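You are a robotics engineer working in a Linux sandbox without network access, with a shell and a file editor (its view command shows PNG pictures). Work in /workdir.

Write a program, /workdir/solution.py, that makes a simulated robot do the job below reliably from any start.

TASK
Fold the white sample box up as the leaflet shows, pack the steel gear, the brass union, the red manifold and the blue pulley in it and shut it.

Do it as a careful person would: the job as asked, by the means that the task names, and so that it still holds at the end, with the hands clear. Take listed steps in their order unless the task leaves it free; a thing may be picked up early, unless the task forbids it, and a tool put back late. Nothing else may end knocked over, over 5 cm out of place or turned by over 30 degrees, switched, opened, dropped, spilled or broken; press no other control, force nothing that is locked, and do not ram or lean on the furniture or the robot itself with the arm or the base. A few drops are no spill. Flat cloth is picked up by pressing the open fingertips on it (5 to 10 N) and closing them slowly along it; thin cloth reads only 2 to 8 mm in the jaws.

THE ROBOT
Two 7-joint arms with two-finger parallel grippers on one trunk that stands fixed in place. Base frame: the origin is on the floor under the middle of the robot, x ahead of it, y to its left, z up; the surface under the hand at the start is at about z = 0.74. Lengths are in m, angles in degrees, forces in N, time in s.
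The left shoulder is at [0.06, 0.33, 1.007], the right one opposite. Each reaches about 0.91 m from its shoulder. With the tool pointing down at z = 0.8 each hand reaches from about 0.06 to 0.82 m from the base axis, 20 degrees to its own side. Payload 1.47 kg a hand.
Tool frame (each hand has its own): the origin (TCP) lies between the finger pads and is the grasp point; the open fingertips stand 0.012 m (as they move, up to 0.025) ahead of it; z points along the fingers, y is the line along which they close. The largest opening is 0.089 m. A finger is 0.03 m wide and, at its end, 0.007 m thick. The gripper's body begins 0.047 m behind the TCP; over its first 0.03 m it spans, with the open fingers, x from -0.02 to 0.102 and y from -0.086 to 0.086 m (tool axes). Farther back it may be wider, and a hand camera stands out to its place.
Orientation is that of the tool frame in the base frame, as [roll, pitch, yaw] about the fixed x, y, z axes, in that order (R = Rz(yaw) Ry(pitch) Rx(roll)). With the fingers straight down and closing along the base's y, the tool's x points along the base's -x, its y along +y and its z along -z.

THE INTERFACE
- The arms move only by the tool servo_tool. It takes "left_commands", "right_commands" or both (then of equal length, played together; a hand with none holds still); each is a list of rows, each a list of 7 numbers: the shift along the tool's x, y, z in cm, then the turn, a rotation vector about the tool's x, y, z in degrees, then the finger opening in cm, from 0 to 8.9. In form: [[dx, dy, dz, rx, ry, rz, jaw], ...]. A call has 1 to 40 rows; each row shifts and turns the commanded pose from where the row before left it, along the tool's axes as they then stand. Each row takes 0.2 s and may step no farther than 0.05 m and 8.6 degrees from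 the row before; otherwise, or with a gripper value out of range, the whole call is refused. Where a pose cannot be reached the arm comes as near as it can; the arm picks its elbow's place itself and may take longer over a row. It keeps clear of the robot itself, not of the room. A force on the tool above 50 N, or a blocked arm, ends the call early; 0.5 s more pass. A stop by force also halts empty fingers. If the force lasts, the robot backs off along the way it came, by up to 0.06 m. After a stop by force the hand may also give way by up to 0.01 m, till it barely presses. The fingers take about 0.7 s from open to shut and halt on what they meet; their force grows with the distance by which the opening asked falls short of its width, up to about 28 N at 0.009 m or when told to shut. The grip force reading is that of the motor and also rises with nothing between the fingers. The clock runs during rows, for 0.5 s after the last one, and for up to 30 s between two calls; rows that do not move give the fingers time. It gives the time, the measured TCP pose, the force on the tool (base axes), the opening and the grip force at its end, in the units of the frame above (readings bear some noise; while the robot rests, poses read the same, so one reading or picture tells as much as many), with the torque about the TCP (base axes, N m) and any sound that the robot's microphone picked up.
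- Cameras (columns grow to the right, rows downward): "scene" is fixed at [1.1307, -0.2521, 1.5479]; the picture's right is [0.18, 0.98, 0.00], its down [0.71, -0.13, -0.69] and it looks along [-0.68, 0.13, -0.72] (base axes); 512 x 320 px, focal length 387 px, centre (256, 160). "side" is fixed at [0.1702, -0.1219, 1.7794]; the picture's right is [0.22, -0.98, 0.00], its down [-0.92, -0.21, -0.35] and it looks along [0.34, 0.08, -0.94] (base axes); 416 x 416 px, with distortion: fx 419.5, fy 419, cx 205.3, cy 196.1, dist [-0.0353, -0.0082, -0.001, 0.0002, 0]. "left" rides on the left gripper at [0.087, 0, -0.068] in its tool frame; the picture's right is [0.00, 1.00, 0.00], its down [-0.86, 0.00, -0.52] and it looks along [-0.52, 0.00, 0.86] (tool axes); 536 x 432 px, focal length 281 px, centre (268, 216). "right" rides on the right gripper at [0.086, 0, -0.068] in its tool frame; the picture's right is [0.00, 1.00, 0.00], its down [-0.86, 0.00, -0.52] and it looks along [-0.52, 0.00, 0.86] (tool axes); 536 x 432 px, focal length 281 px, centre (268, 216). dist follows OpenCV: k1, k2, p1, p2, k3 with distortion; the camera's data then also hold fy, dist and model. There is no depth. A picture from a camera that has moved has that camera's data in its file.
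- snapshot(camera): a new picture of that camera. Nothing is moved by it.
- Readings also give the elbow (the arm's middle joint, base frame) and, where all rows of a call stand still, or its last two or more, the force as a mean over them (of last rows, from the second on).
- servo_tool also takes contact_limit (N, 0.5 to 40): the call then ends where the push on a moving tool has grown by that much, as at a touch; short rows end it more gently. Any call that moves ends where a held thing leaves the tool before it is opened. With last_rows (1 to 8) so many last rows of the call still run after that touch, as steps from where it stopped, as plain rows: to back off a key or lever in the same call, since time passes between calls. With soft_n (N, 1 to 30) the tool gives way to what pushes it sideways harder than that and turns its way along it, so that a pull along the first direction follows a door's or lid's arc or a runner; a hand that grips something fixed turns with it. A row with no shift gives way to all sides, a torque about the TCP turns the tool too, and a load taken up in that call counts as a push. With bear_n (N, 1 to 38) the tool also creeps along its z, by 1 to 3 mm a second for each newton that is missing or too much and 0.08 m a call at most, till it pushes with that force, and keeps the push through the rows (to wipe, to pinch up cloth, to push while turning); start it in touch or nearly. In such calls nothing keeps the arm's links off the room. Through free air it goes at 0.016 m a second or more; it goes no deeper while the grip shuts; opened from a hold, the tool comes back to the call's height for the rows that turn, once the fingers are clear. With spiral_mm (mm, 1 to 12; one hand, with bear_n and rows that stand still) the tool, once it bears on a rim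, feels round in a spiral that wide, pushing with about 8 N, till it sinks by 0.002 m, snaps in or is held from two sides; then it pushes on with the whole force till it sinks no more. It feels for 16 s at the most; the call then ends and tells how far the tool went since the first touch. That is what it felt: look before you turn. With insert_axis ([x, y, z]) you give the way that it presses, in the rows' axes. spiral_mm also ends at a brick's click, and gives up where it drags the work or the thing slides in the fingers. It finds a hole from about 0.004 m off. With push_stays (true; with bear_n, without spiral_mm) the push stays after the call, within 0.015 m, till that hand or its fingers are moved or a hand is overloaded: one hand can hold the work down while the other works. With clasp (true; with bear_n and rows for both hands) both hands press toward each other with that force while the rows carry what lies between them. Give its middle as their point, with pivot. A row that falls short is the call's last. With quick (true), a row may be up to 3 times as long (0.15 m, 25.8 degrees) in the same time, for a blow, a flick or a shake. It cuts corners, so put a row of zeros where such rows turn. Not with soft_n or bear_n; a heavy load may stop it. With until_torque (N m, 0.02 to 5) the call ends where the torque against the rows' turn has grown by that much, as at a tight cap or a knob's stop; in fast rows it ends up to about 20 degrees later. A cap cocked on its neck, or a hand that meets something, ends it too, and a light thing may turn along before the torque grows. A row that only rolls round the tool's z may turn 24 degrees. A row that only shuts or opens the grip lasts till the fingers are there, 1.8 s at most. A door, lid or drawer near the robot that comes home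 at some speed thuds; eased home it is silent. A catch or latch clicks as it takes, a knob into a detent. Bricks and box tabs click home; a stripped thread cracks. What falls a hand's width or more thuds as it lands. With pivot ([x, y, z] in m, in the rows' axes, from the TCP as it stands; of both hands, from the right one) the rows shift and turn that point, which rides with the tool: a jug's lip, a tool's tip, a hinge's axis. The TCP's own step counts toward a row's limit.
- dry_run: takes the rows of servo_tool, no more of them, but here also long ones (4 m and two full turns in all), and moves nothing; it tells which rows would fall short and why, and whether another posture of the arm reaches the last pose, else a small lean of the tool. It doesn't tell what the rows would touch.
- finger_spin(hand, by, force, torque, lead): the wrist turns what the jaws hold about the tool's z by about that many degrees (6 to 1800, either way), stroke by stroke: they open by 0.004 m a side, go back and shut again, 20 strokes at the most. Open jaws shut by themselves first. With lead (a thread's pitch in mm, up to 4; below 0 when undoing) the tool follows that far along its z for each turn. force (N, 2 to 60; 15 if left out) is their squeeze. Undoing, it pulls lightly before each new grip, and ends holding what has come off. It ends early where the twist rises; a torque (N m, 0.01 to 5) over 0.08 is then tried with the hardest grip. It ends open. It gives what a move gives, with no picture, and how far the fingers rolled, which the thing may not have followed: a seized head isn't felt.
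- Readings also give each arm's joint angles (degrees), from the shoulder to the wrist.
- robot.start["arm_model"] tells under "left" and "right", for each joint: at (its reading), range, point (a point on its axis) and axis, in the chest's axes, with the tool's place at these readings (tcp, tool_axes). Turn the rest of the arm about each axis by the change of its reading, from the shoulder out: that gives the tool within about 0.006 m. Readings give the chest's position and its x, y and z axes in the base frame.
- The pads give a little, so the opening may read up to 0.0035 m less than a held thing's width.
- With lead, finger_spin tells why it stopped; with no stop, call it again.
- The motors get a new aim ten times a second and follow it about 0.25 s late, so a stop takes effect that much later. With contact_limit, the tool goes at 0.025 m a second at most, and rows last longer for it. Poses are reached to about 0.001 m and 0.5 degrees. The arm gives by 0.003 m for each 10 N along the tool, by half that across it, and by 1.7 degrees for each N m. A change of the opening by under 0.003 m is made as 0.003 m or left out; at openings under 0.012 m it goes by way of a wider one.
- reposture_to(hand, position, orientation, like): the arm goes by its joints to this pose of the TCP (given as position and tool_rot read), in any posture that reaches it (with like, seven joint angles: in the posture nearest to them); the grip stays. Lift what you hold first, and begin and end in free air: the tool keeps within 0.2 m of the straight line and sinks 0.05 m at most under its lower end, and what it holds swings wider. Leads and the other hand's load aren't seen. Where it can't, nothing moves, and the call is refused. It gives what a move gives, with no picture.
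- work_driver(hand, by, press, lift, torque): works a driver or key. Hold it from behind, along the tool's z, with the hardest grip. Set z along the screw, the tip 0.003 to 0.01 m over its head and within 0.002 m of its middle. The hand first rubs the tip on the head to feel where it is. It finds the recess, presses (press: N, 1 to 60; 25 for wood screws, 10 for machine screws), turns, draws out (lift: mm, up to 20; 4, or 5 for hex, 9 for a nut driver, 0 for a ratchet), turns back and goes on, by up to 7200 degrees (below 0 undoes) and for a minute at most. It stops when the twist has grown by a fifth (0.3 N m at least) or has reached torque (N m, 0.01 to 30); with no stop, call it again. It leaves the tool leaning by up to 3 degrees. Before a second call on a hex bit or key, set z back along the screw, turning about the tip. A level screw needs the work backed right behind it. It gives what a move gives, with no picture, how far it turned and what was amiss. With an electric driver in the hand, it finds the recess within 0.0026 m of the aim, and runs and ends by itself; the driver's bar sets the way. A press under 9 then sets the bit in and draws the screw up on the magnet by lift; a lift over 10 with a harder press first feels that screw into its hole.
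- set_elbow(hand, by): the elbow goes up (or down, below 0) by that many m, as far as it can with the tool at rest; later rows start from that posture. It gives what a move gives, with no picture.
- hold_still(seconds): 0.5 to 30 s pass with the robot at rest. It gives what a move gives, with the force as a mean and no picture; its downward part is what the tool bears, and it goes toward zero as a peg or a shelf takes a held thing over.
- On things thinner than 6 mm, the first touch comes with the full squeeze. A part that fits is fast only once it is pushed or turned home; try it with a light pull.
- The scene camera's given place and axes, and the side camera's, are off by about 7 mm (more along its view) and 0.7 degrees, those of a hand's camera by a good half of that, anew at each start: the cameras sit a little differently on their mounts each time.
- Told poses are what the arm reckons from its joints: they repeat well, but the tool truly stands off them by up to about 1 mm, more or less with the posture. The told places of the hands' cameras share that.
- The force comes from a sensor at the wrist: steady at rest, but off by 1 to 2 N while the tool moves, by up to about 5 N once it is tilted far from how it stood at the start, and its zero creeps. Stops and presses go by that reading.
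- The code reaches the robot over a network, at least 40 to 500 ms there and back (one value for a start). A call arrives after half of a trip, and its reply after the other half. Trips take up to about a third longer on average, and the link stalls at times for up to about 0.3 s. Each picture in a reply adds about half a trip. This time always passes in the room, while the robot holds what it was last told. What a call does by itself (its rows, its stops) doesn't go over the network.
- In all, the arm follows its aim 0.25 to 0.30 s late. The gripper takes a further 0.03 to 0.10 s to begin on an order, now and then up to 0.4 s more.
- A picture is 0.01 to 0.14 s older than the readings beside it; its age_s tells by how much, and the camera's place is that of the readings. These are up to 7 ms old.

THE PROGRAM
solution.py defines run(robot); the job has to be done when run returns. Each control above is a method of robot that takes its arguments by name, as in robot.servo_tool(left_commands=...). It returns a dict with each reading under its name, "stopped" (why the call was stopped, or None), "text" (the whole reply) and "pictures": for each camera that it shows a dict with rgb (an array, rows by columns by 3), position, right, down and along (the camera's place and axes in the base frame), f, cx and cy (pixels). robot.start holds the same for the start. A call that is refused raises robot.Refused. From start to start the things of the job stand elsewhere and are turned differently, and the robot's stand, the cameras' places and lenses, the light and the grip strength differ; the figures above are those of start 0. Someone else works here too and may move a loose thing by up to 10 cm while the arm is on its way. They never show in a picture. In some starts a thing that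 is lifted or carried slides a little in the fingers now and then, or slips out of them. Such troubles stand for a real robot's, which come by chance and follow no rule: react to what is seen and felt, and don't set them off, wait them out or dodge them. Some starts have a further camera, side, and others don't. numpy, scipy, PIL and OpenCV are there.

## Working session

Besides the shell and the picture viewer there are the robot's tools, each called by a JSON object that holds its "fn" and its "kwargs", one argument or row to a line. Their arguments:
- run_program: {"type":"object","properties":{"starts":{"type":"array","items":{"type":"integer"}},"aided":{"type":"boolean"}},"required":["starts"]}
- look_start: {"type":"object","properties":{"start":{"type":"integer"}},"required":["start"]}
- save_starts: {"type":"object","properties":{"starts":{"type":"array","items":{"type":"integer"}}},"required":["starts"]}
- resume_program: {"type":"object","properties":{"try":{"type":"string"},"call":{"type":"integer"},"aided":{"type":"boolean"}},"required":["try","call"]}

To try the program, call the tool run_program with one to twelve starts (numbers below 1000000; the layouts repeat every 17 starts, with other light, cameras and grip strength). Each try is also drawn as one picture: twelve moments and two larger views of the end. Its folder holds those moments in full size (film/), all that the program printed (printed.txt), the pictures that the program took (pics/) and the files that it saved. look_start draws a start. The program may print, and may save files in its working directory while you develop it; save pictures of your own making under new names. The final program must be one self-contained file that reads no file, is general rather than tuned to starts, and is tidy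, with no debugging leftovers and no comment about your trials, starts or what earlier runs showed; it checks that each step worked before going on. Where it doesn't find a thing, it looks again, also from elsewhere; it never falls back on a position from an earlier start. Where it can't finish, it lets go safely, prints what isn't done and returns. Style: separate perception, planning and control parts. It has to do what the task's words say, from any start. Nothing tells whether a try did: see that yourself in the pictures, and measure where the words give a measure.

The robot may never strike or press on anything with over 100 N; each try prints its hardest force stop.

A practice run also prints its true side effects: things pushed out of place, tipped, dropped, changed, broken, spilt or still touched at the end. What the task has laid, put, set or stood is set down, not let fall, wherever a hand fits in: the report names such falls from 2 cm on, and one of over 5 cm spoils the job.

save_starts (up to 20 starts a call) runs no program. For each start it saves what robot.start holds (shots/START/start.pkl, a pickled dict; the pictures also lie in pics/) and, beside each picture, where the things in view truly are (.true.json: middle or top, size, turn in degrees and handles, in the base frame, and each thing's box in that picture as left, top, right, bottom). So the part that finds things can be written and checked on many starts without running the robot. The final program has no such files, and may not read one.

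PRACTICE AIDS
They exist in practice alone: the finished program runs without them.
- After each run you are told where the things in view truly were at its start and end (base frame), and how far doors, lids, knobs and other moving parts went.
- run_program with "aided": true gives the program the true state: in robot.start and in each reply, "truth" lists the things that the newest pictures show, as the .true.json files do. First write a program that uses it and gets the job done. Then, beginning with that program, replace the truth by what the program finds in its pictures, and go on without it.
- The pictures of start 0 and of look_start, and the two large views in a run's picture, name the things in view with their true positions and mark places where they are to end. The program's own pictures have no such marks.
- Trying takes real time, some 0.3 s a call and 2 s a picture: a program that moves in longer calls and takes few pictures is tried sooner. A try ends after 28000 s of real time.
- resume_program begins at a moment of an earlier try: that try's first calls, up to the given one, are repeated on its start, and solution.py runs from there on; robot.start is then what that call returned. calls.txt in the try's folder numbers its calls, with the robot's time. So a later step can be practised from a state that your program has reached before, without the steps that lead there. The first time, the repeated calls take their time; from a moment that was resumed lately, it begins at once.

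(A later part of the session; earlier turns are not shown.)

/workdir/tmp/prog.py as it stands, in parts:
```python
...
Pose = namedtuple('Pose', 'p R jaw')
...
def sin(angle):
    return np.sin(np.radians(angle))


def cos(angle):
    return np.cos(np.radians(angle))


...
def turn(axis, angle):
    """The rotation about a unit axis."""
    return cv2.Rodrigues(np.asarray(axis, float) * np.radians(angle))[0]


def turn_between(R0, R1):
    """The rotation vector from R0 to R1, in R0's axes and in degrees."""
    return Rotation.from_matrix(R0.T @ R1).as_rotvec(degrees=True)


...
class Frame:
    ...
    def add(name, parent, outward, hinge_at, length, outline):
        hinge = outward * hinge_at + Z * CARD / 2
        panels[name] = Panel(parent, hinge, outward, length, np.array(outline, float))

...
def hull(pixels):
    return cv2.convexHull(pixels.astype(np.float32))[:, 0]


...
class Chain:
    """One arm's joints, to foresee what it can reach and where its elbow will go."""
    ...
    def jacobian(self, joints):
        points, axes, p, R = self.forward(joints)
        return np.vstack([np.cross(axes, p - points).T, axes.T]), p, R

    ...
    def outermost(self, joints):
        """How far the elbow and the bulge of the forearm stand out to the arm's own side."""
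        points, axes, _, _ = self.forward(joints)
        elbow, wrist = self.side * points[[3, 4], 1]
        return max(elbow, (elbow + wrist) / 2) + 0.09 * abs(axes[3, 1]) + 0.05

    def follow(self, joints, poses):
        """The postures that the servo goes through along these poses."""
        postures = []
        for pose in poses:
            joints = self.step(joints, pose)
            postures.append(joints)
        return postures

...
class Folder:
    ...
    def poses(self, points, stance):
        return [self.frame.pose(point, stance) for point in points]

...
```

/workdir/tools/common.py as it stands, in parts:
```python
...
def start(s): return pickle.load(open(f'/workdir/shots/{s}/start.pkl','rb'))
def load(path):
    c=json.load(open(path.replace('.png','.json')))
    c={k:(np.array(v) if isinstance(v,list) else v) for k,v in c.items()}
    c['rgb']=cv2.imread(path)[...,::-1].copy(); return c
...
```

```bash
cd /workdir; ls runs/*/dev.pkl | wc -l; ls runs/*/dev.pkl | sed 's/_.*//' | uniq -c | tail -14; cat > tmp/a2.py <<'EOF'
import pickle,sys,glob
exec(open('/workdir/tmp/prog.py').read())
st=pickle.load(open('/workdir/shots/8/start.pkl','rb'))
c=Chain('right',st['arm_model']['right'],np.array(st['chest position']))
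print(c.limits)
cases=[]
for f in sorted(glob.glob('/workdir/runs/04[3-8]*/dev.pkl')):
    q=pickle.load(open(f,'rb'))['q']
    for i,(n,w,s,k) in enumerate(q):
        if i and 'right_commands' in k and w in('travel','set_down','pick_up','withdraw') and 'contact_limit' not in k:
            p,rot,jw,j=q[i-1][2]['right']; R=Rotation.from_euler('xyz',rot,degrees=True).as_matrix(); p=np.array(p); poses=[Pose(p,R,0)]
            for r in k['right_commands']:
                p=p+R@np.array(r[:3])/100; R=R@Rotation.from_rotvec(r[3:6],degrees=True).as_matrix(); poses.append(Pose(p,R,0))
            e=np.array(s['right'][0]); d=[np.linalg.norm(x.p-e) for x in poses]
            if d[-1]>0.004:
                m=int(np.argmin(d)); poses=poses[:m]+[Pose(e,Rotation.from_euler('xyz',s['right'][1],degrees=True).as_matrix(),0)]
                if m<1: continue
            P=c.follow(np.array(j),poses[1:])
            near=min(abs(x[1])+30*(1-abs(sin(x[2]))) for x in P)
            if near<22: cases.append((f.split('/')[-2],n,w,np.array(j),poses,np.array(s['right'][3]),near,1000*(c.outermost(np.array(s['right'][3]))-c.outermost(P[-1]))))
pickle.dump([(a,b,c_,d,[tuple(x) for x in e],f,g,h) for a,b,c_,d,e,f,g,h in cases],open('tmp/sing.pkl','wb'))
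print(len(cases))
for x in sorted(cases,key=lambda x:-abs(x[-1]))[:25]: print(x[0],x[1],x[2],len(x[4]),np.round(x[3]),np.round(x[5]),'near %.0f err %.0f'%x[6:])
EOF
time tools/py tmp/a2.py
```

```text
55
      2 runs/041
      6 runs/042
     12 runs/043
      1 runs/044
     10 runs/045
     10 runs/046
     10 runs/047
      4 runs/048
[[-175.  175.]
 [-116.  118.]
 [-175.  175.]
 [  -3.  181.]
 [-175.  175.]
 [ -95.  178.]
 [-175.  175.]]
1023
045_start6 174 travel 16 [-30. -30.  64. 141.  33.  56. 102.] [-79. -13.  96. 112.  14.  67. 102.] near 1 err -103
048_start25 367 travel 14 [-88. -46. 121.  93.  42.  66.  28.] [-82.  12. 107. 141. -18.  43. -33.] near 4 err 101
045_start14 505 travel 10 [-57. -23.  62. 110.  20.  82. -91.] [-122.  -35.  117.   70.   31.   92.  -89.] near 5 err -74
045_start15 39 withdraw 6 [ 132.  -16. -119.  142.  -28.   33.   51.] [ 126.   18. -113.  137.   20.   51.   15.] near 4 err -64
045_start14 701 travel 10 [-57. -23.  61. 110.  20.  82. -90.] [-122.  -35.  117.   70.   31.   92.  -89.] near 5 err -64
045_start14 635 travel 10 [-57. -23.  61. 110.  20.  82. -91.] [-121.  -35.  116.   71.   31.   92.  -89.] near 6 err -59
045_start14 583 travel 10 [-57. -23.  61. 111.  21.  82. -91.] [-121.  -35.  116.   71.   31.   91.  -89.] near 6 err -56
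045_start14 674 travel 10 [-58. -24.  62. 110.  21.  82. -91.] [-121.  -36.  116.   71.   32.   92.  -89.] near 8 err -55
045_start14 451 travel 10 [-56. -23.  61. 110.  20.  82. -91.] [-121.  -35.  116.   71.   31.   91.  -89.] near 5 err -54
045_start14 725 travel 10 [-57. -24.  61. 111.  20.  82. -91.] [-121.  -35.  116.   71.   31.   91.  -89.] near 7 err -52
045_start14 608 travel 10 [-57. -23.  61. 111.  21.  82. -91.] [-121.  -35.  116.   71.   31.   92.  -89.] near 6 err -48
045_start8 34 set_down 4 [-104.  -20.  123.  141.   34.   32.  -94.] [-62. -10.  77. 140.  14.  43. -80.] near 0 err -47
045_start14 703 travel 36 [-122.  -35.  117.   70.   31.   92.  -89.] [-75. -71.  51. 117.  52. 112.  63.] near 2 err 47
046_start27 416 travel 4 [ 100.   11. -102.  140.   16.   43.  -15.] [ 64.  15. -65. 141.  25.  35. -21.] near 4 err -45
045_start14 478 travel 10 [-56. -23.  61. 111.  20.  82. -91.] [-121.  -35.  116.   71.   31.   91.  -89.] near 6 err -42
045_start14 530 travel 10 [-56. -23.  61. 110.  20.  82. -90.] [-122.  -35.  117.   71.   31.   91.  -89.] near 5 err -42
045_start6 515 travel 17 [-102.  -23.  115.  127.   48.   50.   72.] [-77. -19.  92. 112.  20.  69.  98.] near 6 err -38
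045_start5 192 travel 10 [-71.  -8.  90. 133.  42.  47.  80.] [-66. -26.  83. 114.  27.  71.  98.] near 13 err -29
047_start26 398 travel 14 [-48.  11.  72. 133. -15.  44.  42.] [-53. -24.  38. 157.  20.  45. -18.] near 4 err -28
045_start10 507 travel 5 [-85. -20. 112. 126.  46.  47.  89.] [-63. -11.  78. 135.  35.  48.  83.] near 6 err -28
043_start3 304 travel 41 [  28.   22.   16.  117.   16.   20. -153.] [ 10.  -9.  12. 125.   6.  61.  55.] near 21 err 28
045_start6 491 travel 16 [-96. -14. 103. 128.  36.  53.  75.] [-77. -20.  92. 112.  21.  69.  97.] near 7 err -27
045_start5 483 travel 6 [-63.  -7.  78. 135.  30.  47.  85.] [-34.  17.  64. 129.  -4.  36. 123.] near 2 err -25
045_start6 228 travel 10 [-94. -17. 103. 127.  48.  56.  70.] [-78. -25.  89. 111.  27.  72.  92.] near 10 err -25
044_start5 36 travel 4 [108.  27. -71. 122.  32.  53. 109.] [ 150.   24. -105.  142.   32.   49.  113.] near 17 err -23
real	0m7.497s
user	0m7.597s
sys	0m0.048s
```

```bash
cd /workdir; cat > tmp/a3.py <<'EOF'
import pickle,sys,glob
exec(open('/workdir/tmp/prog.py').read())
st=pickle.load(open('/workdir/shots/8/start.pkl','rb'))
c=Chain('right',st['arm_model']['right'],np.array(st['chest position']))
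cases=[x for x in pickle.load(open('tmp/sing.pkl','rb')) if x[6]<12 and abs(x[5][0])<170]
seen=set(); C=[]
for x in cases:
    k=(x[0],len(x[4]),tuple(np.round(x[3]/6)))
    if k not in seen: seen.add(k); C.append(x)
print(len(C))
def follow(j,poses,sub,lam,wrot,its,most=1e9):
    poses=[Pose(*p) for p in poses]
    for a,b in zip(poses,poses[1:]):
        sw=turn_between(a.R,b.R)
        for t in np.arange(1,sub+1)/sub:
            P,RR=a.p+t*(b.p-a.p),a.R@turn(sw,t)
            for _ in range(its):
                J,p,R=c.jacobian(j); e=np.concatenate([P-p,wrot*cv2.Rodrigues(RR@R.T)[0][:,0]]); J=J*np.r_[1,1,1,wrot,wrot,wrot][:,None]
                d=np.degrees(J.T@np.linalg.solve(J@J.T+lam*np.eye(6),e)); j=j+d*min(1,most/(abs(d).max()+1e-9))
    return j
def ev(a):
    E=np.array([[1000*(c.outermost(x[5])-c.outermost(p)),abs(p-x[5]).max()] for x in C for p in [follow(x[3],x[4],*a)]])
    return '%s  o err: max %.0f min %.0f p90 %.1f mean %.1f | joint err mean %.1f p90 %.1f max %.0f'%(a,E[:,0].max(),E[:,0].min(),np.percentile(abs(E[:,0]),90),abs(E[:,0]).mean(),E[:,1].mean(),np.percentile(E[:,1],90),E[:,1].max())
from multiprocessing import Pool
with Pool(2) as p:
    for r in p.imap(ev,[(1,1e-4,1,1),(2,1e-4,1,1),(4,1e-4,1,1),(2,1e-4,1,3),(1,1e-3,1,1),(1,1e-3,1,3),(2,1e-3,1,1),(2,1e-3,1,4),(2,2.5e-3,1,4),(2,1e-2,1,6),(1,1e-4,1,3,6),(2,1e-4,1,3,4),(2,1e-3,.3,3),(2,2.5e-3,.3,6)]): print(r,flush=True)
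EOF
time tools/py tmp/a3.py
```

```text
256
(1, 0.0001, 1, 1)  o err: max 101 min -103 p90 14.1 mean 5.8 | joint err mean 4.1 p90 7.5 max 45
(2, 0.0001, 1, 1)  o err: max 97 min -95 p90 5.3 mean 3.5 | joint err mean 2.6 p90 5.2 max 39
(4, 0.0001, 1, 1)  o err: max 100 min -91 p90 4.1 mean 2.5 | joint err mean 2.1 p90 4.6 max 38
(2, 0.0001, 1, 3)  o err: max 100 min -99 p90 4.2 mean 2.6 | joint err mean 2.3 p90 4.4 max 38
(1, 0.001, 1, 1)  o err: max 118 min -138 p90 12.1 mean 5.8 | joint err mean 4.0 p90 7.6 max 109
(1, 0.001, 1, 3)  o err: max 105 min -93 p90 5.6 mean 3.1 | joint err mean 2.6 p90 5.2 max 36
(2, 0.001, 1, 1)  o err: max 88 min -138 p90 4.8 mean 3.5 | joint err mean 2.9 p90 5.3 max 107
(2, 0.001, 1, 4)  o err: max 102 min -93 p90 4.1 mean 2.5 | joint err mean 2.2 p90 4.6 max 37
(2, 0.0025, 1, 4)  o err: max 105 min -92 p90 4.0 mean 2.7 | joint err mean 2.3 p90 4.6 max 36
(2, 0.01, 1, 6)  o err: max 137 min -139 p90 5.4 mean 4.0 | joint err mean 3.1 p90 5.6 max 110
(1, 0.0001, 1, 3, 6)  o err: max 100 min -93 p90 5.0 mean 2.9 | joint err mean 2.5 p90 5.1 max 38
(2, 0.0001, 1, 3, 4)  o err: max 100 min -92 p90 3.6 mean 2.5 | joint err mean 2.2 p90 4.4 max 38
(2, 0.001, 0.3, 3)  o err: max 103 min -93 p90 3.8 mean 2.6 | joint err mean 2.2 p90 4.6 max 37
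(2, 0.0025, 0.3, 6)  o err: max 104 min -92 p90 4.2 mean 2.7 | joint err mean 2.2 p90 4.6 max 37
real	0m26.086s
user	0m47.318s
sys	0m0.115s
```

```bash
cd /workdir; cat > tmp/a4.py <<'EOF'
import pickle,sys,glob
exec(open('/workdir/tmp/prog.py').read())
st=pickle.load(open('/workdir/shots/8/start.pkl','rb'))
c=Chain('right',st['arm_model']['right'],np.array(st['chest position']))
cases=[x for x in pickle.load(open('tmp/sing.pkl','rb')) if x[6]<12 and abs(x[5][0])<170]
seen=set(); C=[]
for x in cases:
    k=(x[0],len(x[4]),tuple(np.round(x[3]/6)))
    if k not in seen: seen.add(k); C.append(x)
def follow(j,poses,sub,lam,W,tr=None):
    poses=[Pose(*p) for p in poses]; W=np.array(W,float)
    for a,b in zip(poses,poses[1:]):
        sw=turn_between(a.R,b.R)
        for t in np.arange(1,sub+1)/sub:
            P,RR=a.p+t*(b.p-a.p),a.R@turn(sw,t)
            J,p,R=c.jacobian(j); e=np.concatenate([P-p,cv2.Rodrigues(RR@R.T)[0][:,0]])
            j=j+np.degrees(W*(J.T@np.linalg.solve((J*W)@J.T+lam*np.eye(6),e)))
        if tr is not None: tr.append(j)
    return j
def ev(a):
    E=np.array([[1000*(c.outermost(x[5])-c.outermost(p)),abs(p-x[5]).max()] for x in C for p in [follow(x[3],x[4],*a)]])
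    return '%s  o err: max %.0f min %.0f p90 %.1f mean %.1f | joint err mean %.1f p90 %.1f max %.0f'%(a,E[:,0].max(),E[:,0].min(),np.percentile(abs(E[:,0]),90),abs(E[:,0]).mean(),E[:,1].mean(),np.percentile(E[:,1],90),E[:,1].max())
from multiprocessing import Pool
I=np.ones(7)
def w(**k):
    x=I.copy()
    for n,v in k.items(): x[int(n[1])-1]=v
    return tuple(x.tolist())
with Pool(2) as p:
    for r in p.imap(ev,[(3,1e-4,x) for x in (w(),w(j1=.8),w(j1=.5),w(j1=1.3),w(j2=1.3),w(j2=.7),w(j1=.7,j3=.7),w(j5=1.5,j6=1.5,j7=1.5),w(j5=.7,j6=.7,j7=.7))]): print(r,flush=True)
for x in sorted(C,key=lambda x:-abs(x[-1]))[:6]:
    tr=[]; follow(x[3],x[4],6,1e-4,I,tr); print(x[0],x[1],'real',np.round(x[5]))
    for j in tr: print('    ',np.round(j[:3]),'m %.2f'%np.hypot(cos(j[2]),sin(j[1])*sin(j[2])),'%.0f'%(1000*c.outermost(j)),end='')
    print()
EOF
time tools/py tmp/a4.py
```

```text
(3, 0.0001, (1.0, 1.0, 1.0, 1.0, 1.0, 1.0, 1.0))  o err: max 99 min -93 p90 4.2 mean 2.5 | joint err mean 2.2 p90 4.5 max 39
(3, 0.0001, (0.8, 1.0, 1.0, 1.0, 1.0, 1.0, 1.0))  o err: max 7 min -92 p90 6.1 mean 3.1 | joint err mean 2.5 p90 5.2 max 31
(3, 0.0001, (0.5, 1.0, 1.0, 1.0, 1.0, 1.0, 1.0))  o err: max 145 min -358 p90 18.2 mean 12.4 | joint err mean 7.2 p90 12.1 max 116
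(3, 0.0001, (1.3, 1.0, 1.0, 1.0, 1.0, 1.0, 1.0))  o err: max 99 min -27 p90 8.8 mean 3.8 | joint err mean 3.0 p90 6.4 max 39
(3, 0.0001, (1.0, 1.3, 1.0, 1.0, 1.0, 1.0, 1.0))  o err: max 22 min -98 p90 6.2 mean 2.6 | joint err mean 2.1 p90 4.4 max 26
(3, 0.0001, (1.0, 0.7, 1.0, 1.0, 1.0, 1.0, 1.0))  o err: max 107 min -26 p90 7.4 mean 3.2 | joint err mean 2.6 p90 5.9 max 36
(3, 0.0001, (0.7, 1.0, 0.7, 1.0, 1.0, 1.0, 1.0))  o err: max 147 min -347 p90 16.3 mean 11.0 | joint err mean 6.2 p90 10.1 max 117
(3, 0.0001, (1.0, 1.0, 1.0, 1.0, 1.5, 1.5, 1.5))  o err: max 147 min -150 p90 15.5 mean 8.3 | joint err mean 5.0 p90 9.5 max 117
(3, 0.0001, (1.0, 1.0, 1.0, 1.0, 0.7, 0.7, 0.7))  o err: max 138 min -170 p90 25.0 mean 10.7 | joint err mean 5.8 p90 11.8 max 81
045_start6 174 real [-79. -13.  96. 112.  14.  67. 102.]
     [-35. -27.  65.] m 0.59 350     [-39. -24.  66.] m 0.55 357     [-44. -20.  68.] m 0.49 367     [-50. -15.  72.] m 0.40 382     [-57.  -9.  79.] m 0.25 406     [-60.   9.  86.] m 0.17 478     [-55.  11.  82.] m 0.24 481     [-55.  11.  82.] m 0.24 481     [-55.  11.  82.] m 0.24 481     [-55.  11.  82.] m 0.24 481     [-55.  11.  82.] m 0.24 481     [-55.  11.  82.] m 0.24 481     [-55.  11.  82.] m 0.24 481     [-55.  11.  82.] m 0.24 481     [-55.  11.  82.] m 0.24 481
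048_start25 367 real [-82.  12. 107. 141. -18.  43. -33.]
     [-84. -44. 120.] m 0.78 205     [-80. -42. 119.] m 0.76 209     [-79. -39. 118.] m 0.73 225     [-78. -35. 117.] m 0.68 242     [-77. -31. 116.] m 0.64 260     [-76. -28. 114.] m 0.59 280     [-75. -24. 112.] m 0.53 302     [-74. -19. 110.] m 0.46 325     [-72. -15. 106.] m 0.37 351     [-68. -10. 101.] m 0.24 382     [-55.  -3.  84.] m 0.12 418     [-47.  -9.  73.] m 0.33 403     [-44. -11.  69.] m 0.40 401
045_start14 505 real [-122.  -35.  117.   70.   31.   92.  -89.]
     [-65. -14.  73.] m 0.37 392     [-90. -12. 100.] m 0.27 397     [-104.  -21.  108.] m 0.47 357     [-113.  -28.  113.] m 0.59 335     [-122.  -35.  118.] m 0.69 324     [-122.  -35.  118.] m 0.68 323     [-122.  -35.  118.] m 0.68 323     [-122.  -35.  118.] m 0.68 323     [-122.  -35.  118.] m 0.68 323
045_start15 39 real [ 126.   18. -113.  137.   20.   51.   15.]
     [ 121.   -7. -106.] m 0.30 482     [ 121.   11. -106.] m 0.33 405     [ 128.   17. -114.] m 0.49 383     [ 128.   17. -114.] m 0.49 383     [ 128.   17. -114.] m 0.49 383
045_start14 451 real [-121.  -35.  116.   71.   31.   91.  -89.]
     [-64. -15.  73.] m 0.38 392     [-90. -11. 101.] m 0.26 402     [-103.  -21.  108.] m 0.46 360     [-113.  -28.  114.] m 0.59 337     [-122.  -34.  118.] m 0.68 325     [-122.  -34.  118.] m 0.68 324     [-122.  -34.  118.] m 0.68 324     [-122.  -34.  118.] m 0.68 324     [-122.  -34.  118.] m 0.68 324
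045_start8 34 real [-62. -10.  77. 140.  14.  43. -80.]
     [-96. -15. 113.] m 0.46 374     [-84.  -8. 100.] m 0.22 410     [-61. -10.  76.] m 0.30 406
real	0m10.631s
user	0m18.716s
sys	0m0.087s
```

```bash
cd /workdir; ls -t tmp/*.py | head -40 | tr '\n' ' '; ls tools; grep -l "class Fake\|class Sim\|def servo_tool" tmp/*.py tools/*.py; for r in runs/04[5-8]*; do echo -n "$r $(grep -m1 '## spot' $r/log.txt | sed -E 's/np.float32//g' | cut -c8-90) swings $(grep -c swing_elbow $r/log.txt) min o "; grep -oE ' o-?[0-9]+ s' $r/log.txt | grep -v ' o0 ' | tr -d 'os ' | sort -n | head -1; done
```

```text
tmp/a4.py tmp/a3.py tmp/a2.py tmp/a1.py tmp/prog.py tmp/q9.py tmp/e10.py tmp/q8.py tmp/e9.py tmp/q7.py tmp/e8.py tmp/t4.py tmp/e7.py tmp/v1.py tmp/q3.py tmp/e6.py tmp/e5.py tmp/prog_old.py tmp/v2.py tmp/q6.py tmp/q5.py tmp/e4.py tmp/e3.py tmp/q4.py tmp/e2.py tmp/e1.py tmp/q2.py tmp/q1.py tmp/r.py tmp/e.py tmp/a.py tmp/fitc2.py tmp/fitc.py tmp/t3.py tmp/t2.py tmp/t1.py tmp/b.py build.sh
common.py
dv.py
ed.py
evl.py
evp.py
hinges.py
kin.py
last.sh
lg.sh
mont.py
ortho.py
py
truths.py
runs/045_start0  [0.475 0.04  0.74 ] 0 edge 0.308 {'right': (-0.568), 'left': (0.6640001)} swings 0 min o -1
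runs/045_start10  [0.47 0.04 0.74] 0 edge 0.356 {'right': (-0.468), 'left': (0.7560001)} swings 0 min o -36
runs/045_start12  [0.47 0.04 0.74] 0 edge 0.356 {'right': (-0.464), 'left': (0.76000005)} swings 0 min o -38
runs/045_start14  [0.47 0.04 0.74] 0 edge 0.356 {'right': (-0.464), 'left': (0.7560001)} swings 0 min o -41
runs/045_start15  [0.415 0.06  0.74 ] -10 edge 0.256 {'right': (-0.464), 'left': (0.7560001)} swings 0 min o -43
runs/045_start2  [0.5  0.   0.74] 0 edge 0.404 {'right': (-0.516), 'left': (0.708)} swings 0 min o -74
runs/045_start3  [0.5  0.   0.74] 0 edge 0.404 {'right': (-0.464), 'left': (0.75200003)} swings 0 min o -40
runs/045_start5  [0.47 0.04 0.74] 0 edge 0.356 {'right': (-0.464), 'left': (0.7560001)} swings 0 min o -39
runs/045_start6  [0.505 0.    0.74 ] 0 edge 0.404 {'right': (-0.464), 'left': (0.7640001)} swings 0 min o -40
runs/045_start8  [0.41 0.08 0.74] 0 edge 0.256 {'right': (-0.464), 'left': (0.7640001)} swings 0 min o 13
runs/046_start14  [0.465 0.06  0.74 ] 0 edge 0.356 {'right': (-0.464), 'left': (0.7560001)} swings 18 min o -33
runs/046_start18  [0.465 0.06  0.74 ] 0 edge 0.252 {'right': (-0.568), 'left': (0.66)} swings 23 min o -1
runs/046_start20  [0.505 0.    0.74 ] 0 edge 0.404 {'right': (-0.468), 'left': (0.75200003)} swings 22 min o -37
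runs/046_start21  [0.47 0.04 0.74] 0 edge 0.304 {'right': (-0.524), 'left': (0.7200001)} swings 13 min o -4
runs/046_start22  [0.47 0.04 0.74] 0 edge 0.356 {'right': (-0.46), 'left': (0.7640001)} swings 19 min o -3
runs/046_start23  [0.5  0.   0.74] 0 edge 0.404 {'right': (-0.464), 'left': (0.76000005)} swings 25 min o -9
runs/046_start24  [0.505 0.    0.74 ] 0 edge 0.404 {'right': (-0.52), 'left': (0.708)} swings 9 min o -1
runs/046_start27  [0.47 0.04 0.74] 0 edge 0.356 {'right': (-0.468), 'left': (0.7560001)} swings 40 min o -29
runs/046_start28  [0.465 0.06  0.74 ] 0 edge 0.256 {'right': (-0.468), 'left': (0.7640001)} swings 17 min o -2
runs/046_start32  [0.415 0.06  0.74 ] -10 edge 0.256 {'right': (-0.464), 'left': (0.76000005)} swings 35 min o -4
runs/047_start11  [0.46 0.06 0.74] 0 edge 0.256 {'right': (-0.468), 'left': (0.7560001)} swings 16 min o -7
runs/047_start17  [0.47 0.04 0.74] 0 edge 0.304 {'right': (-0.568), 'left': (0.66)} swings 14 min o -1
runs/047_start19  [0.5  0.   0.74] 0 edge 0.404 {'right': (-0.516), 'left': (0.70400006)} swings 10 min o -1
runs/047_start25  [0.42 0.08 0.74] -5 edge 0.252 {'right': (-0.472), 'left': (0.7640001)} swings 43 min o -10
runs/047_start26  [0.455 0.02  0.74 ] -5 edge 0.252 {'right': (-0.564), 'left': (0.66)} swings 26 min o -3
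runs/047_start29  [0.47 0.04 0.74] 0 edge 0.356 {'right': (-0.464), 'left': (0.7560001)} swings 25 min o -2
runs/047_start30  [0.465 0.06  0.74 ] 0 edge 0.352 {'right': (-0.468), 'left': (0.75200003)} swings 17 min o -0
runs/047_start31  [0.465 0.06  0.74 ] 0 edge 0.356 {'right': (-0.464), 'left': (0.7560001)} swings 14 min o -1
runs/047_start33  [0.47 0.04 0.74] 0 edge 0.304 {'right': (-0.56), 'left': (0.66)} swings 30 min o -3
runs/047_start7  [0.505 0.    0.74 ] 0 edge 0.408 {'right': (-0.516), 'left': (0.7120001)} swings 8 min o -1
runs/048_start17  [0.47 0.04 0.74] 0 edge 0.304 {'right': (-0.564), 'left': (0.66)} swings 10 min o -1
runs/048_start19  [0.5  0.   0.74] 0 edge 0.404 {'right': (-0.516), 'left': (0.70400006)} swings 11 min o -1
runs/048_start25  [0.42 0.08 0.74] -5 edge 0.256 {'right': (-0.472), 'left': (0.76000005)} swings 100 min o -34
runs/048_start30  [0.465 0.06  0.74 ] 0 edge 0.356 {'right': (-0.468), 'left': (0.7560001)} swings 16 min o -0
```

```bash
cd /workdir; cat tools/dv.py | head -60; cat tmp/t4.py | head -60; cat src/1_perception.py
```

```text
import sys,time; sys.path[:0]=['/workdir/tools','/workdir/tmp']
from common import *; from prog import *; from mont import mont
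np.set_printoptions(precision=2,suppress=True,linewidth=200)
def draw(v,rgb,box,k=2):
    im=np.ascontiguousarray(rgb[...,::-1]); im[~v.clear]//=2; im=cv2.resize(im,None,fx=k,fy=k,interpolation=cv2.INTER_CUBIC)
    e=outline_in(v,box); p=v.project(in_space(box,e)); o=edge_offsets(v,p,e.across,3)
    for q,d in zip(p,o): cv2.circle(im,tuple(np.round(((q+0.5)*k-0.5)*16).astype(int)),int(11*k),(0,200,0) if abs(d)<1 else (0,0,255),-1,cv2.LINE_AA,4)
    return im
def tmap(t):
    im=np.dstack([(t.room_distances<0)*255,(t.edge_distances>0)*120,(t.edge_distances>0)*160]).astype('u1'); return np.ascontiguousarray(im.transpose(1,0,2)[::-1,::-1])
def looks(run):
    """yields (look, previous look, [(view,rgb,path)])"""
    d=pickle.load(open(f'/workdir/runs/{run}/dev.pkl','rb')); pics=sorted(p for p in glob.glob(f'/workdir/runs/{run}/pics/*.png') if '/000_' not in p)
    pics.sort(key=lambda p:int(p.split('/')[-1].split('_')[0])); k=0; prev=None
    for L in d['looks']:
        lens={}
        for h,(m,c) in L['lens'].items(): lens[h]=Lens(); lens[h].mount=m; lens[h].table_colour=c
        vs=[]
        for n,h,jaw in L['views']:
            c=load(pics[k]); assert h in pics[k]; vs.append((View(c,lens[h],jaw),c['rgb'],pics[k])); k+=1
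        L['box']=Box(Frame(*L['frame']),L['angles']); yield L,prev,vs; prev=L
from dv import *
import prog_old
for n in CREASES:
    a,b=CREASES[n],prog_old.CREASES[n]; print(n,np.allclose(a.hold_stance.R,b.hold_stance.R),np.allclose(a.hold_at,b.hold_at))
for h in (0,70,-120):
  for t in (0,15,-15,30):
    R=tool(h,h+180,t); jaw=.03; o=vec(.4,-.2,.74)
    tip=o+Z*(TIP_HEIGHT+0.015*sin(abs(t)))+level(h)*0.02*sin(t); print(h,t,np.abs(tip-R[:,2]*tip_depth(jaw)-grip_at(o,R,jaw).p).max())


# =============================================================================
# Perception
# =============================================================================

def fill(shape, polygons):
    """A mask of polygons given in pixels."""
    mask = np.zeros(shape, np.uint8)
    for polygon in polygons:
        cv2.fillPoly(mask, [np.round(np.clip(polygon, -4000, 4000) * 16).astype(np.int32)], 1, shift=4)
    return mask


def hull(pixels):
    return cv2.convexHull(pixels.astype(np.float32))[:, 0]


def disc(radius):
    return cv2.getStructuringElement(cv2.MORPH_ELLIPSE, (2 * radius + 1, 2 * radius + 1))


def pick(image, pixels):
    """The image's values at the nearest pixels; zero outside it."""
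    u, v = np.round(pixels[..., 0]).astype(int), np.round(pixels[..., 1]).astype(int)
    inside = (u >= 0) & (v >= 0) & (u < image.shape[1]) & (v < image.shape[0])
    return image[v * inside, u * inside] * inside


class Lens:
    """What is learnt about one hand camera: how it sits on its mount, and the table's colour in it."""

    def __init__(self):
        self.mount = np.zeros(6)
        self.table_colour = None

    def learn_colour(self, rgb):
        """The table is the warmest large area in a picture."""
        colours = cv2.GaussianBlur(rgb, (0, 0), 2).reshape(-1, 3)
        colours = colours[colours.max(axis=1) > 40]
        warmth = np.log(colours[:, 0] / colours[:, 2])
        self.table_colour = np.median(colours[abs(warmth - np.percentile(warmth, 90)) < 0.12], axis=0)


class View:
    """One picture of a hand camera, with colours taken relative to the table's."""

    def __init__(self, picture, lens, jaw):
        self.lens = lens
        self.told_position = np.array(picture['position'], float)
        self.told_axes = np.array([picture[key] for key in ('right', 'down', 'along')], float)
        self.focal = vec(picture['f'], picture.get('fy', picture['f']))
        self.centre = vec(picture['cx'], picture['cy']) - 0.5
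        rgb = picture['rgb'].astype(np.float32) + 1
        if picture.get('dist') is not None:
            matrix = vec((self.focal[0], 0, self.centre[0]), (0, self.focal[1], self.centre[1]), (0, 0, 1))
            rgb = np.maximum(cv2.undistort(rgb, matrix, np.array(picture['dist'], float)), 1)
        if lens.table_colour is None:
            lens.learn_colour(rgb)
        self.shape = rgb.shape[:2]
        red, green, blue = cv2.split(cv2.GaussianBlur(rgb / lens.table_colour, (0, 0), 0.7))
        self.brightness = red
        self.greenish, self.bluish = np.log(green / red), np.log(blue / red)
        # Nil on the table and the floor, however they are lit; high on the card.
        self.whiteness = np.clip(np.minimum(blue - red, 2 * red - 0.9 * blue), 0, None)
        white = (self.whiteness > 0.27 * red) & (red > 0.45)
        brown = (abs(self.greenish) < 0.12) & (abs(self.bluish) < 0.2)
        self.clear = self.beside_fingers(jaw, dark=(red < 0.9) & ~brown)
        self.card = (2 * white.astype(np.float32) - 1) * self.clear
        self.table = brown & self.clear

    def beside_fingers(self, jaw, dark):
        """Where the hand's own fingers do not hide the scene."""
        axes = vec((0, 1, 0), (-0.857, 0, -0.515), (-0.515, 0, 0.857))
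        seen = [(corners(*block) - CAMERA_ON_TOOL) @ axes.T for block in finger_blocks(jaw)]
        zone = fill(self.shape, [hull(c[:, :2] / c[:, 2:] * self.focal + self.centre) for c in seen])
        hidden = cv2.morphologyEx(cv2.dilate(zone, disc(25)) & dark, cv2.MORPH_OPEN, disc(3))
        return cv2.dilate(cv2.morphologyEx(hidden, cv2.MORPH_CLOSE, disc(6)), disc(4)) == 0

    def pixels_on_level(self, z):
        return self.on_level(np.stack(np.indices(self.shape)[::-1], axis=-1), z)

    def discount_beyond(self, table):
        """White beyond the table may well be the robot, and a thin white line along its edge is the table's own."""
        inside = table.inside(self.pixels_on_level(TABLE_HEIGHT))
        self.card[(self.card > 0) & (inside < 0)] = 0.25
        self.whiteness = np.where(abs(inside) < 0.012, cv2.morphologyEx(self.whiteness, cv2.MORPH_OPEN, disc(2)),
                                  self.whiteness)

    def camera(self):
        """The camera's position and axes, corrected for its mount."""
        mount = self.lens.mount
        return (self.told_position + mount[:3] @ self.told_axes,
                cv2.Rodrigues(np.radians(mount[3:]))[0] @ self.told_axes)

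    def project(self, points):
        position, axes = self.camera()
        seen = (points - position) @ axes.T
        return seen[..., :2] / np.maximum(seen[..., 2:], 0.01) * self.focal + self.centre

    def on_level(self, pixels, z):
        """The points at height z that these pixels show."""
        position, axes = self.camera()
        rays = (pixels - self.centre) / self.focal @ axes[:2] + axes[2]
        return position + rays * (z - position[2]) / rays[..., 2:]


# ----- The box ----------------------------------------------------------------

# Points on the box's outline in one view: the panel of each, its place and
# outward normal in the cutting pattern, and that normal in the picture.
Edge = namedtuple('Edge', 'panel flat outward across')


def faces(view, box):
    """For each panel its placement, and the height in the pattern of the face that the view sees."""
    position = view.camera()[0]
    for name, (R, shift) in box.placements().items():
        yield name, R, shift, CARD * ((position - shift) @ R[:, 2] > CARD / 2)


def silhouette(view, box):
    return fill(view.shape, [view.project(PANELS[name].outline @ R[:, :2].T + face * R[:, 2] + shift)
                             for name, R, shift, face in faces(view, box)])


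def outline_in(view, box):
    """The points of the box's edges that stand out against the background."""
    covered, found = silhouette(view, box), []
    for index, (name, R, shift, face) in enumerate(faces(view, box)):
        flat, outward = RIMS[name][0] + Z * face, RIMS[name][1]
        at, ahead, beyond = (view.project((flat + 0.001 * way) @ R.T + shift)
                             for way in (0, np.cross(Z, outward), outward))
        across = (ahead - at)[:, ::-1] * (1, -1)
        across /= np.linalg.norm(across, axis=1, keepdims=True) + 1e-9
        across *= np.sign(np.sum(across * (beyond - at), axis=1, keepdims=True))
        keep = pick(covered, at - 3 * across) > 0
        for distance in (2, 5):
            keep &= (pick(covered, at + distance * across) == 0) & pick(view.clear, at + distance * across)
        found.append((np.full(keep.sum(), index), flat[keep], outward[keep], across[keep]))
    return Edge(*(np.concatenate(column) for column in zip(*found)))


def in_space(box, edge, flat=None):
    R, shift = (np.array(column)[edge.panel] for column in zip(*box.placements().values()))
    return np.einsum('nij,nj->ni', R, edge.flat if flat is None else flat) + shift


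def edge_offsets(view, pixels, across, span):
    """How far outward the card's edge is seen from each pixel; nan where there is none."""
    if not len(pixels):
        return np.zeros(0)
    steps = np.arange(-span - 1.5, span + 1.6, 0.5)
    grid = (pixels[:, None] + steps[:, None] * across[:, None]).astype(np.float32)
    profile = cv2.remap(view.whiteness, grid, None, cv2.INTER_LINEAR, borderMode=cv2.BORDER_REPLICATE)
    drop = profile[:, :-4] - profile[:, 4:]
    drop *= profile[:, 4:] < 0.7 * profile[:, :-4]
    best = np.argmax(drop[:, 1:-1], axis=1) + 1
    before, peak, after = (drop[np.arange(len(best)), best + k] for k in (-1, 0, 1))
    offsets = steps[best + 2] + 0.25 * (after - before) / np.maximum(2 * peak - before - after, 1e-6)
    return np.where((peak > 0.12) & (peak >= np.maximum(before, after)), offsets, np.nan)


def agreement(views, box):
    """The share of the box's outline that the views show where it is expected."""
    offsets = []
    for view in views:
        edge = outline_in(view, box)
        offsets.extend(edge_offsets(view, view.project(in_space(box, edge)), edge.across, 4))
    return np.mean(np.abs(offsets) < 2.5) if offsets else 0.0


def search_box(views, box, distance, swing, step):
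    """The place near this one, on a grid, at which the box's outline fits the views best."""
    shifts = np.arange(-distance, distance + 1e-6, step)
    shifts = np.array([(x, y, 0) for x in shifts for y in shifts])
    probes = []
    for view in views:
        edge = outline_in(view, box)
        for inward in (1, -1):
            points = in_space(box, edge, edge.flat - inward * 0.7 * step * edge.outward)
            probes.append((view, inward, box.frame.local(points)[::3]))
    best = (-np.inf, box)
    for dyaw in np.arange(-swing, swing + 1e-6, 300 * step):
        frame = box.frame.moved(dyaw=dyaw)
        score = sum(inward * pick(view.card, view.project(frame.point(local) + shifts[:, None])).sum(axis=1)
                    for view, inward, local in probes)
        if score.max() > best[0]:
            best = (score.max(), box.placed(frame.moved(*shifts[score.argmax(), :2])))
    return best[1]


def best_folds(views, box, choices):
    """The box with the choice of angles that fits the views best; ties go to the expected ones."""
    def score(angles):
        trial = box.folded(angles)
        fit = sum((silhouette(view, trial) * view.card).sum() for view in views)
        return fit - 1.5 * sum(abs(angle - box.angles[name]) for name, angle in angles.items())
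    return box.folded(max(choices, key=score))


def fit_box(views, box, doubts, lenses=()):
    """Fits the box's place, its folds and the given cameras' mounts to the edges in the views.

    `doubts` tells for each fold to be fitted by how much it may differ from the given angle.
    """
    spread = np.concatenate([(0.05, 0.05, 20.0), list(doubts.values())]
                            + [(0.005,) * 3 + (0.6,) * 3] * len(lenses))

    def apply(values):
        values = values * spread
        for k, lens in enumerate(lenses):
            lens.mount = values[3 + len(doubts) + 6 * k:][:6]
        angles = {name: box.angles[name] + change for name, change in zip(doubts, values[3:])}
        return box.placed(box.frame.moved(*values[:3])).folded(angles)

    def positions(values, edges):
        trial = apply(values)
        return np.concatenate([np.sum(view.project(in_space(trial, edge)) * edge.across, axis=1)
                               for view, edge in edges])

    values = np.zeros(len(spread))
    for span in (12, 9, 6, 4, 3, 2, 2):
        trial = apply(values)
        edges = [(view, outline_in(view, trial)) for view in views]
        offsets = np.concatenate([edge_offsets(view, view.project(in_space(trial, edge)), edge.across, span)
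                                  for view, edge in edges])
        weights = np.nan_to_num(1 / (1 + (offsets / (0.35 * span)) ** 2))
        now = positions(values, edges)
        slopes = np.array([(positions(values + 0.001 * unit, edges) - now) / 0.001
                           for unit in np.eye(len(values))])
        values = values + np.linalg.solve(slopes * weights @ slopes.T + np.eye(len(values)),
                                          slopes @ (weights * np.nan_to_num(offsets)) - values)
    return apply(values)


def track_box(views, box, unsure):
    """The box as the views show it, given where it is expected, or None.

    `unsure` holds a list of possible angles for each fold, or group of folds, just worked on.
    """
    doubts = {name: 3.0 for name, angle in box.angles.items() if angle}
    doubts.update({name: 8.0 for choices in unsure for name in choices[0]})
    best, best_share = None, 0.66
    for moved in (False, True):
        found = search_box(views, box, 0.14, 40, 0.01) if moved else box
        found = fit_box(views, found, {})
        for choices in unsure:
            found = best_folds(views, found, choices)
        found = fit_box(views, found, {name: doubt for name, doubt in doubts.items()
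                                       if not (name in LOCKED and found.is_locked())})
        share = agreement(views, found)
        if share > best_share:
            best, best_share = found, share
        if best_share > 0.85:
            break
    return best


# ----- The table and the parts ------------------------------------------------

class Table:
    """The outline of the table top, and the ground that tall things such as the leaflet take up."""

    CELL = 0.004
    CORNER = vec(0.1, -0.8)

    def __init__(self, views, box):
        cells = np.stack(np.meshgrid(np.arange(230), np.arange(400)), axis=-1)
        ground = box.frame.origin[2]
        points = self.in_base(cells, ground)
        bare = np.any([pick(view.table, view.project(points)) for view in views], axis=0)
        white = np.any([pick(view.card, view.project(points)) > 0 for view in views], axis=0)
        bare = cv2.morphologyEx(bare.astype(np.uint8), cv2.MORPH_OPEN, disc(2))
        _, labels, stats, _ = cv2.connectedComponentsWithStats(bare)
        bare &= (stats[:, cv2.CC_STAT_AREA] * self.CELL ** 2 > 0.004)[labels]
        if not bare.any():
            raise Trouble('the table is not to be seen')
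        outline = hull(cells[bare > 0])
        top = fill(bare.shape, [outline])
        blank = fill(bare.shape, [self.in_cells(PANELS[name].outline @ R[:, :2].T + shift)
                                  for name, (R, shift) in box.placements().items()])
        taken = top & cv2.dilate(white.astype(np.uint8), disc(3)) & ~bare & ~cv2.dilate(blank, disc(1))
        taken &= cv2.dilate(cv2.morphologyEx(taken, cv2.MORPH_OPEN, disc(10)), disc(5))
        self.outline = self.in_base(outline, 0)[:, :2].astype(np.float32)
        self.ends = {'right': self.outline[:, 1].min(), 'left': self.outline[:, 1].max()}
        self.edge_distances, self.room_distances = self.signed_distances(top), self.signed_distances(1 - taken)
        self.tall_points = np.vstack([self.in_base(cells[self.cut_at(taken, height)][::2], ground + height)
                                      for height in np.arange(0, 0.3, 0.03)])

    def in_base(self, cells, z):
        return np.concatenate([cells * self.CELL + self.CORNER, np.full((*cells.shape[:-1], 1), z)], axis=-1)

    def in_cells(self, points):
        return (points[..., :2] - self.CORNER) / self.CELL

    def cut_at(self, taken, height):
        """The rim of the tall things at that height; the leaflet leans away from the robot."""
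        cut = taken & np.roll(taken, int(0.35 * height / self.CELL), axis=1)
        return cut > cv2.erode(cut, disc(1))

    def signed_distances(self, mask):
        inside, outside = (cv2.distanceTransform(m, cv2.DIST_L2, 5) for m in (mask, 1 - mask))
        return np.clip((inside - outside + 0.5 - mask) * self.CELL, -1, 1)

    def inside(self, points):
        """How far the points lie inside the table's edge."""
        return pick(self.edge_distances + 1, self.in_cells(points)) - 1

    def room(self, points):
        """How far the points lie from anything tall."""
        return pick(self.room_distances, self.in_cells(points))


Part = namedtuple('Part', 'name frame fit')


def steel_coloured(view, box):
    """Steel is much bluer than the table and a little bluer than the card, and has no thin lines."""
    green, blue = view.greenish, view.bluish
    on_box = cv2.dilate(silhouette(view, box), disc(3)) > 0
    card = blue[on_box & (view.card > 0)]
    least = np.where(on_box, np.median(card) + 0.06 if len(card) else 0.5, 0.25)
    mask = (blue > least) & (green > 0.1) & (green < 0.45) & (view.brightness > 0.5)
    mask &= cv2.dilate((blue > 0.85).astype(np.uint8), disc(2)) == 0
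    mask = cv2.morphologyEx(mask.astype(np.uint8), cv2.MORPH_CLOSE, disc(1))
    return cv2.morphologyEx(mask, cv2.MORPH_OPEN, disc(3)) > 0


def coloured_like(view, name, box):
    """The pixels that have the part's colour."""
    green, blue = view.greenish, view.bluish
    if name == 'red manifold':
        mask = green < -0.3
    elif name == 'blue pulley':
        mask = blue > 0.95
    elif name == 'brass union':
        mask = (blue - 2 * green < -0.25) & (green > -0.2)
    else:
        mask = steel_coloured(view, box)
    return (mask & view.clear).astype(np.uint8)


def part_silhouette(view, name, frame):
    return fill(view.shape, [hull(view.project(frame.point(piece))) for piece in KINDS[name].pieces])


def still_shows(view, part, box):
    """Whether the place where the part is expected has its colour rather than the table's."""
    place = part_silhouette(view, part.name, part.frame)
    return np.count_nonzero(place & coloured_like(view, part.name, box)) >= np.count_nonzero(place & view.table)


def find_part(view, name, box, table):
    """The part where this view shows it whole, with how well it fits (0 to 1), or None."""
    kind, ground = KINDS[name], box.frame.origin[2]
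    points = view.pixels_on_level(ground + kind.pieces[0][:, 2].mean())
    mask = coloured_like(view, name, box) & (table.inside(points) > 0) & (table.room(points) > 0)
    mask = cv2.morphologyEx(cv2.morphologyEx(mask, cv2.MORPH_CLOSE, disc(2)), cv2.MORPH_OPEN, disc(1))
    whole = cv2.erode(view.clear.astype(np.uint8), disc(2), borderValue=0)
    support = view.table | (silhouette(view, box) > 0)
    yaws = np.arange(0, 180, 180 if kind.is_round else 5)
    best = None
    for contour in cv2.findContours(mask, cv2.RETR_EXTERNAL, cv2.CHAIN_APPROX_NONE)[0]:
        if cv2.contourArea(contour) < 60 or not pick(whole, contour[:, 0]).all():
            continue
        blob = fill(view.shape, [contour[:, 0]])
        if support[cv2.dilate(blob, disc(12)) > cv2.dilate(blob, disc(6))].mean() < 0.4:
            continue
        x, y, _ = points[blob > 0].mean(axis=0)
        shapes = (part_silhouette(view, name, Frame(x, y, yaw, ground)) for yaw in yaws)
        fits = np.array([np.count_nonzero(shape & blob) / np.count_nonzero(shape | blob) for shape in shapes])
        if fits.max() > (best.fit if best else kind.least_fit):
            yaw = bearing(np.exp(30 * fits) @ [level(2 * yaw) for yaw in yaws]) / 2
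            best = Part(name, Frame(x, y, yaw, ground + CARD * box.holds((x, y, ground))), fits.max())
    return best
```

```bash
cd /workdir; sed -n 296,332p src/3_control.py; cat tools/common.py | head -30; ls shots | head -40 | tr '\n' ' '; for r in runs/04[6-8]*; do echo -n "$r:$(ls $r/pics | wc -l) "; done
```

```text
        lifted = 0
        for angle in (8, 18, 32, 46, 58):
            self.go(hand, [hinge + aside + radius * up_from(outward, angle)[0]], stance, step=0.004, rest=1)
            arm = self.tip(hand, stance) - hinge
            arm = outward * (arm @ outward) + Z * arm[2]
            load = self.force(hand) @ arm / np.linalg.norm(arm)
            if load < 3:
                break
            radius -= np.clip((push - load) * 0.0007, -0.003, 0.008)
            lifted = angle
        edge = self.tip(hand, stance)
        self.go(hand, [edge + Z * 0.012, vec(*(edge + 0.01 * outward)[:2], 0.065)], stance)
        if lifted < 32:
            raise Trouble(f'the pad slid off the edge of the {name}')

    def overfold(self, name, start, top, seconds):
        """Pushes a panel that stands at `start` over to `top` and keeps it there, so that its crease sets."""
        crease, panel = CREASES[name], PANELS[name]
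        hand, outward, hinge = crease.folder, panel.outward, panel.hinge + crease.push_at
        wide = pad(crease.heading, outward, 12, 0.05)
        narrow = pad(crease.heading, outward, 12, 0.025) if top > 125 else wide

        def pushing(angle):
            along, inward = up_from(outward, angle)
            if angle < 80:
                tip = hinge + panel.length * along + 0.01 * wide.R[:, 2] - 0.003 * outward
            else:
                tip = hinge + (panel.length - (0.007 if angle > 125 else 0.011)) * along
            return self.frame.pose(tip - CARD / 2 * inward, wide if angle < 80 else narrow)

        first = max(start - 10, 15)
        behind = pushing(first)
        behind = behind._replace(p=behind.p + self.frame.R @ outward * 0.014 - Z * 0.001)
        self.arms.move({hand: [raised(behind, 0.065 - panel.length * sin(first) + 0.01), behind]})
        angles = [*np.arange(first, top - 4, 11), top + 5 * (top > 125)]
        self.arms.move({hand: [pushing(angle) for angle in angles]}, step=0.01, rest=2)
        for _ in range(6):
import json,glob,pickle,numpy as np,cv2
def truth(s):
    T={}
    for f in glob.glob(f'/workdir/shots/{s}/pics/*.true.json'):
        for t in json.load(open(f))['things']: T[t['name']]=t
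    return T
def start(s): return pickle.load(open(f'/workdir/shots/{s}/start.pkl','rb'))
def load(path):
    c=json.load(open(path.replace('.png','.json')))
    c={k:(np.array(v) if isinstance(v,list) else v) for k,v in c.items()}
    c['rgb']=cv2.imread(path)[...,::-1].copy(); return c
def proj(c,P):
    P=P-c['position']; z=P@c['along']; x=(P@c['right'])/z; y=(P@c['down'])/z
    if 'dist' in c:
        k1,k2,p1,p2,k3=c['dist']; r=x*x+y*y; g=1+k1*r+k2*r*r+k3*r**3
        x,y=x*g+2*p1*x*y+p2*(r+2*x*x),y*g+p1*(r+2*y*y)+2*p2*x*y
    return c['cx']+c['f']*x,c['cy']+c.get('fy',c['f'])*y
0 1 10 11 12 13 14 15 16 17 18 19 2 20 21 22 23 24 25 26 27 28 29 3 30 31 32 33 4 5 6 7 8 9 runs/046_start14:142 runs/046_start18:182 runs/046_start20:164 runs/046_start21:142 runs/046_start22:152 runs/046_start23:150 runs/046_start24:158 runs/046_start27:170 runs/046_start28:160 runs/046_start32:154 runs/047_start11:152 runs/047_start17:200 runs/047_start19:200 runs/047_start25:180 runs/047_start26:192 runs/047_start29:184 runs/047_start30:170 runs/047_start31:176 runs/047_start33:196 runs/047_start7:184 runs/048_start17:156 runs/048_start19:176 runs/048_start25:248 runs/048_start30:176 
```

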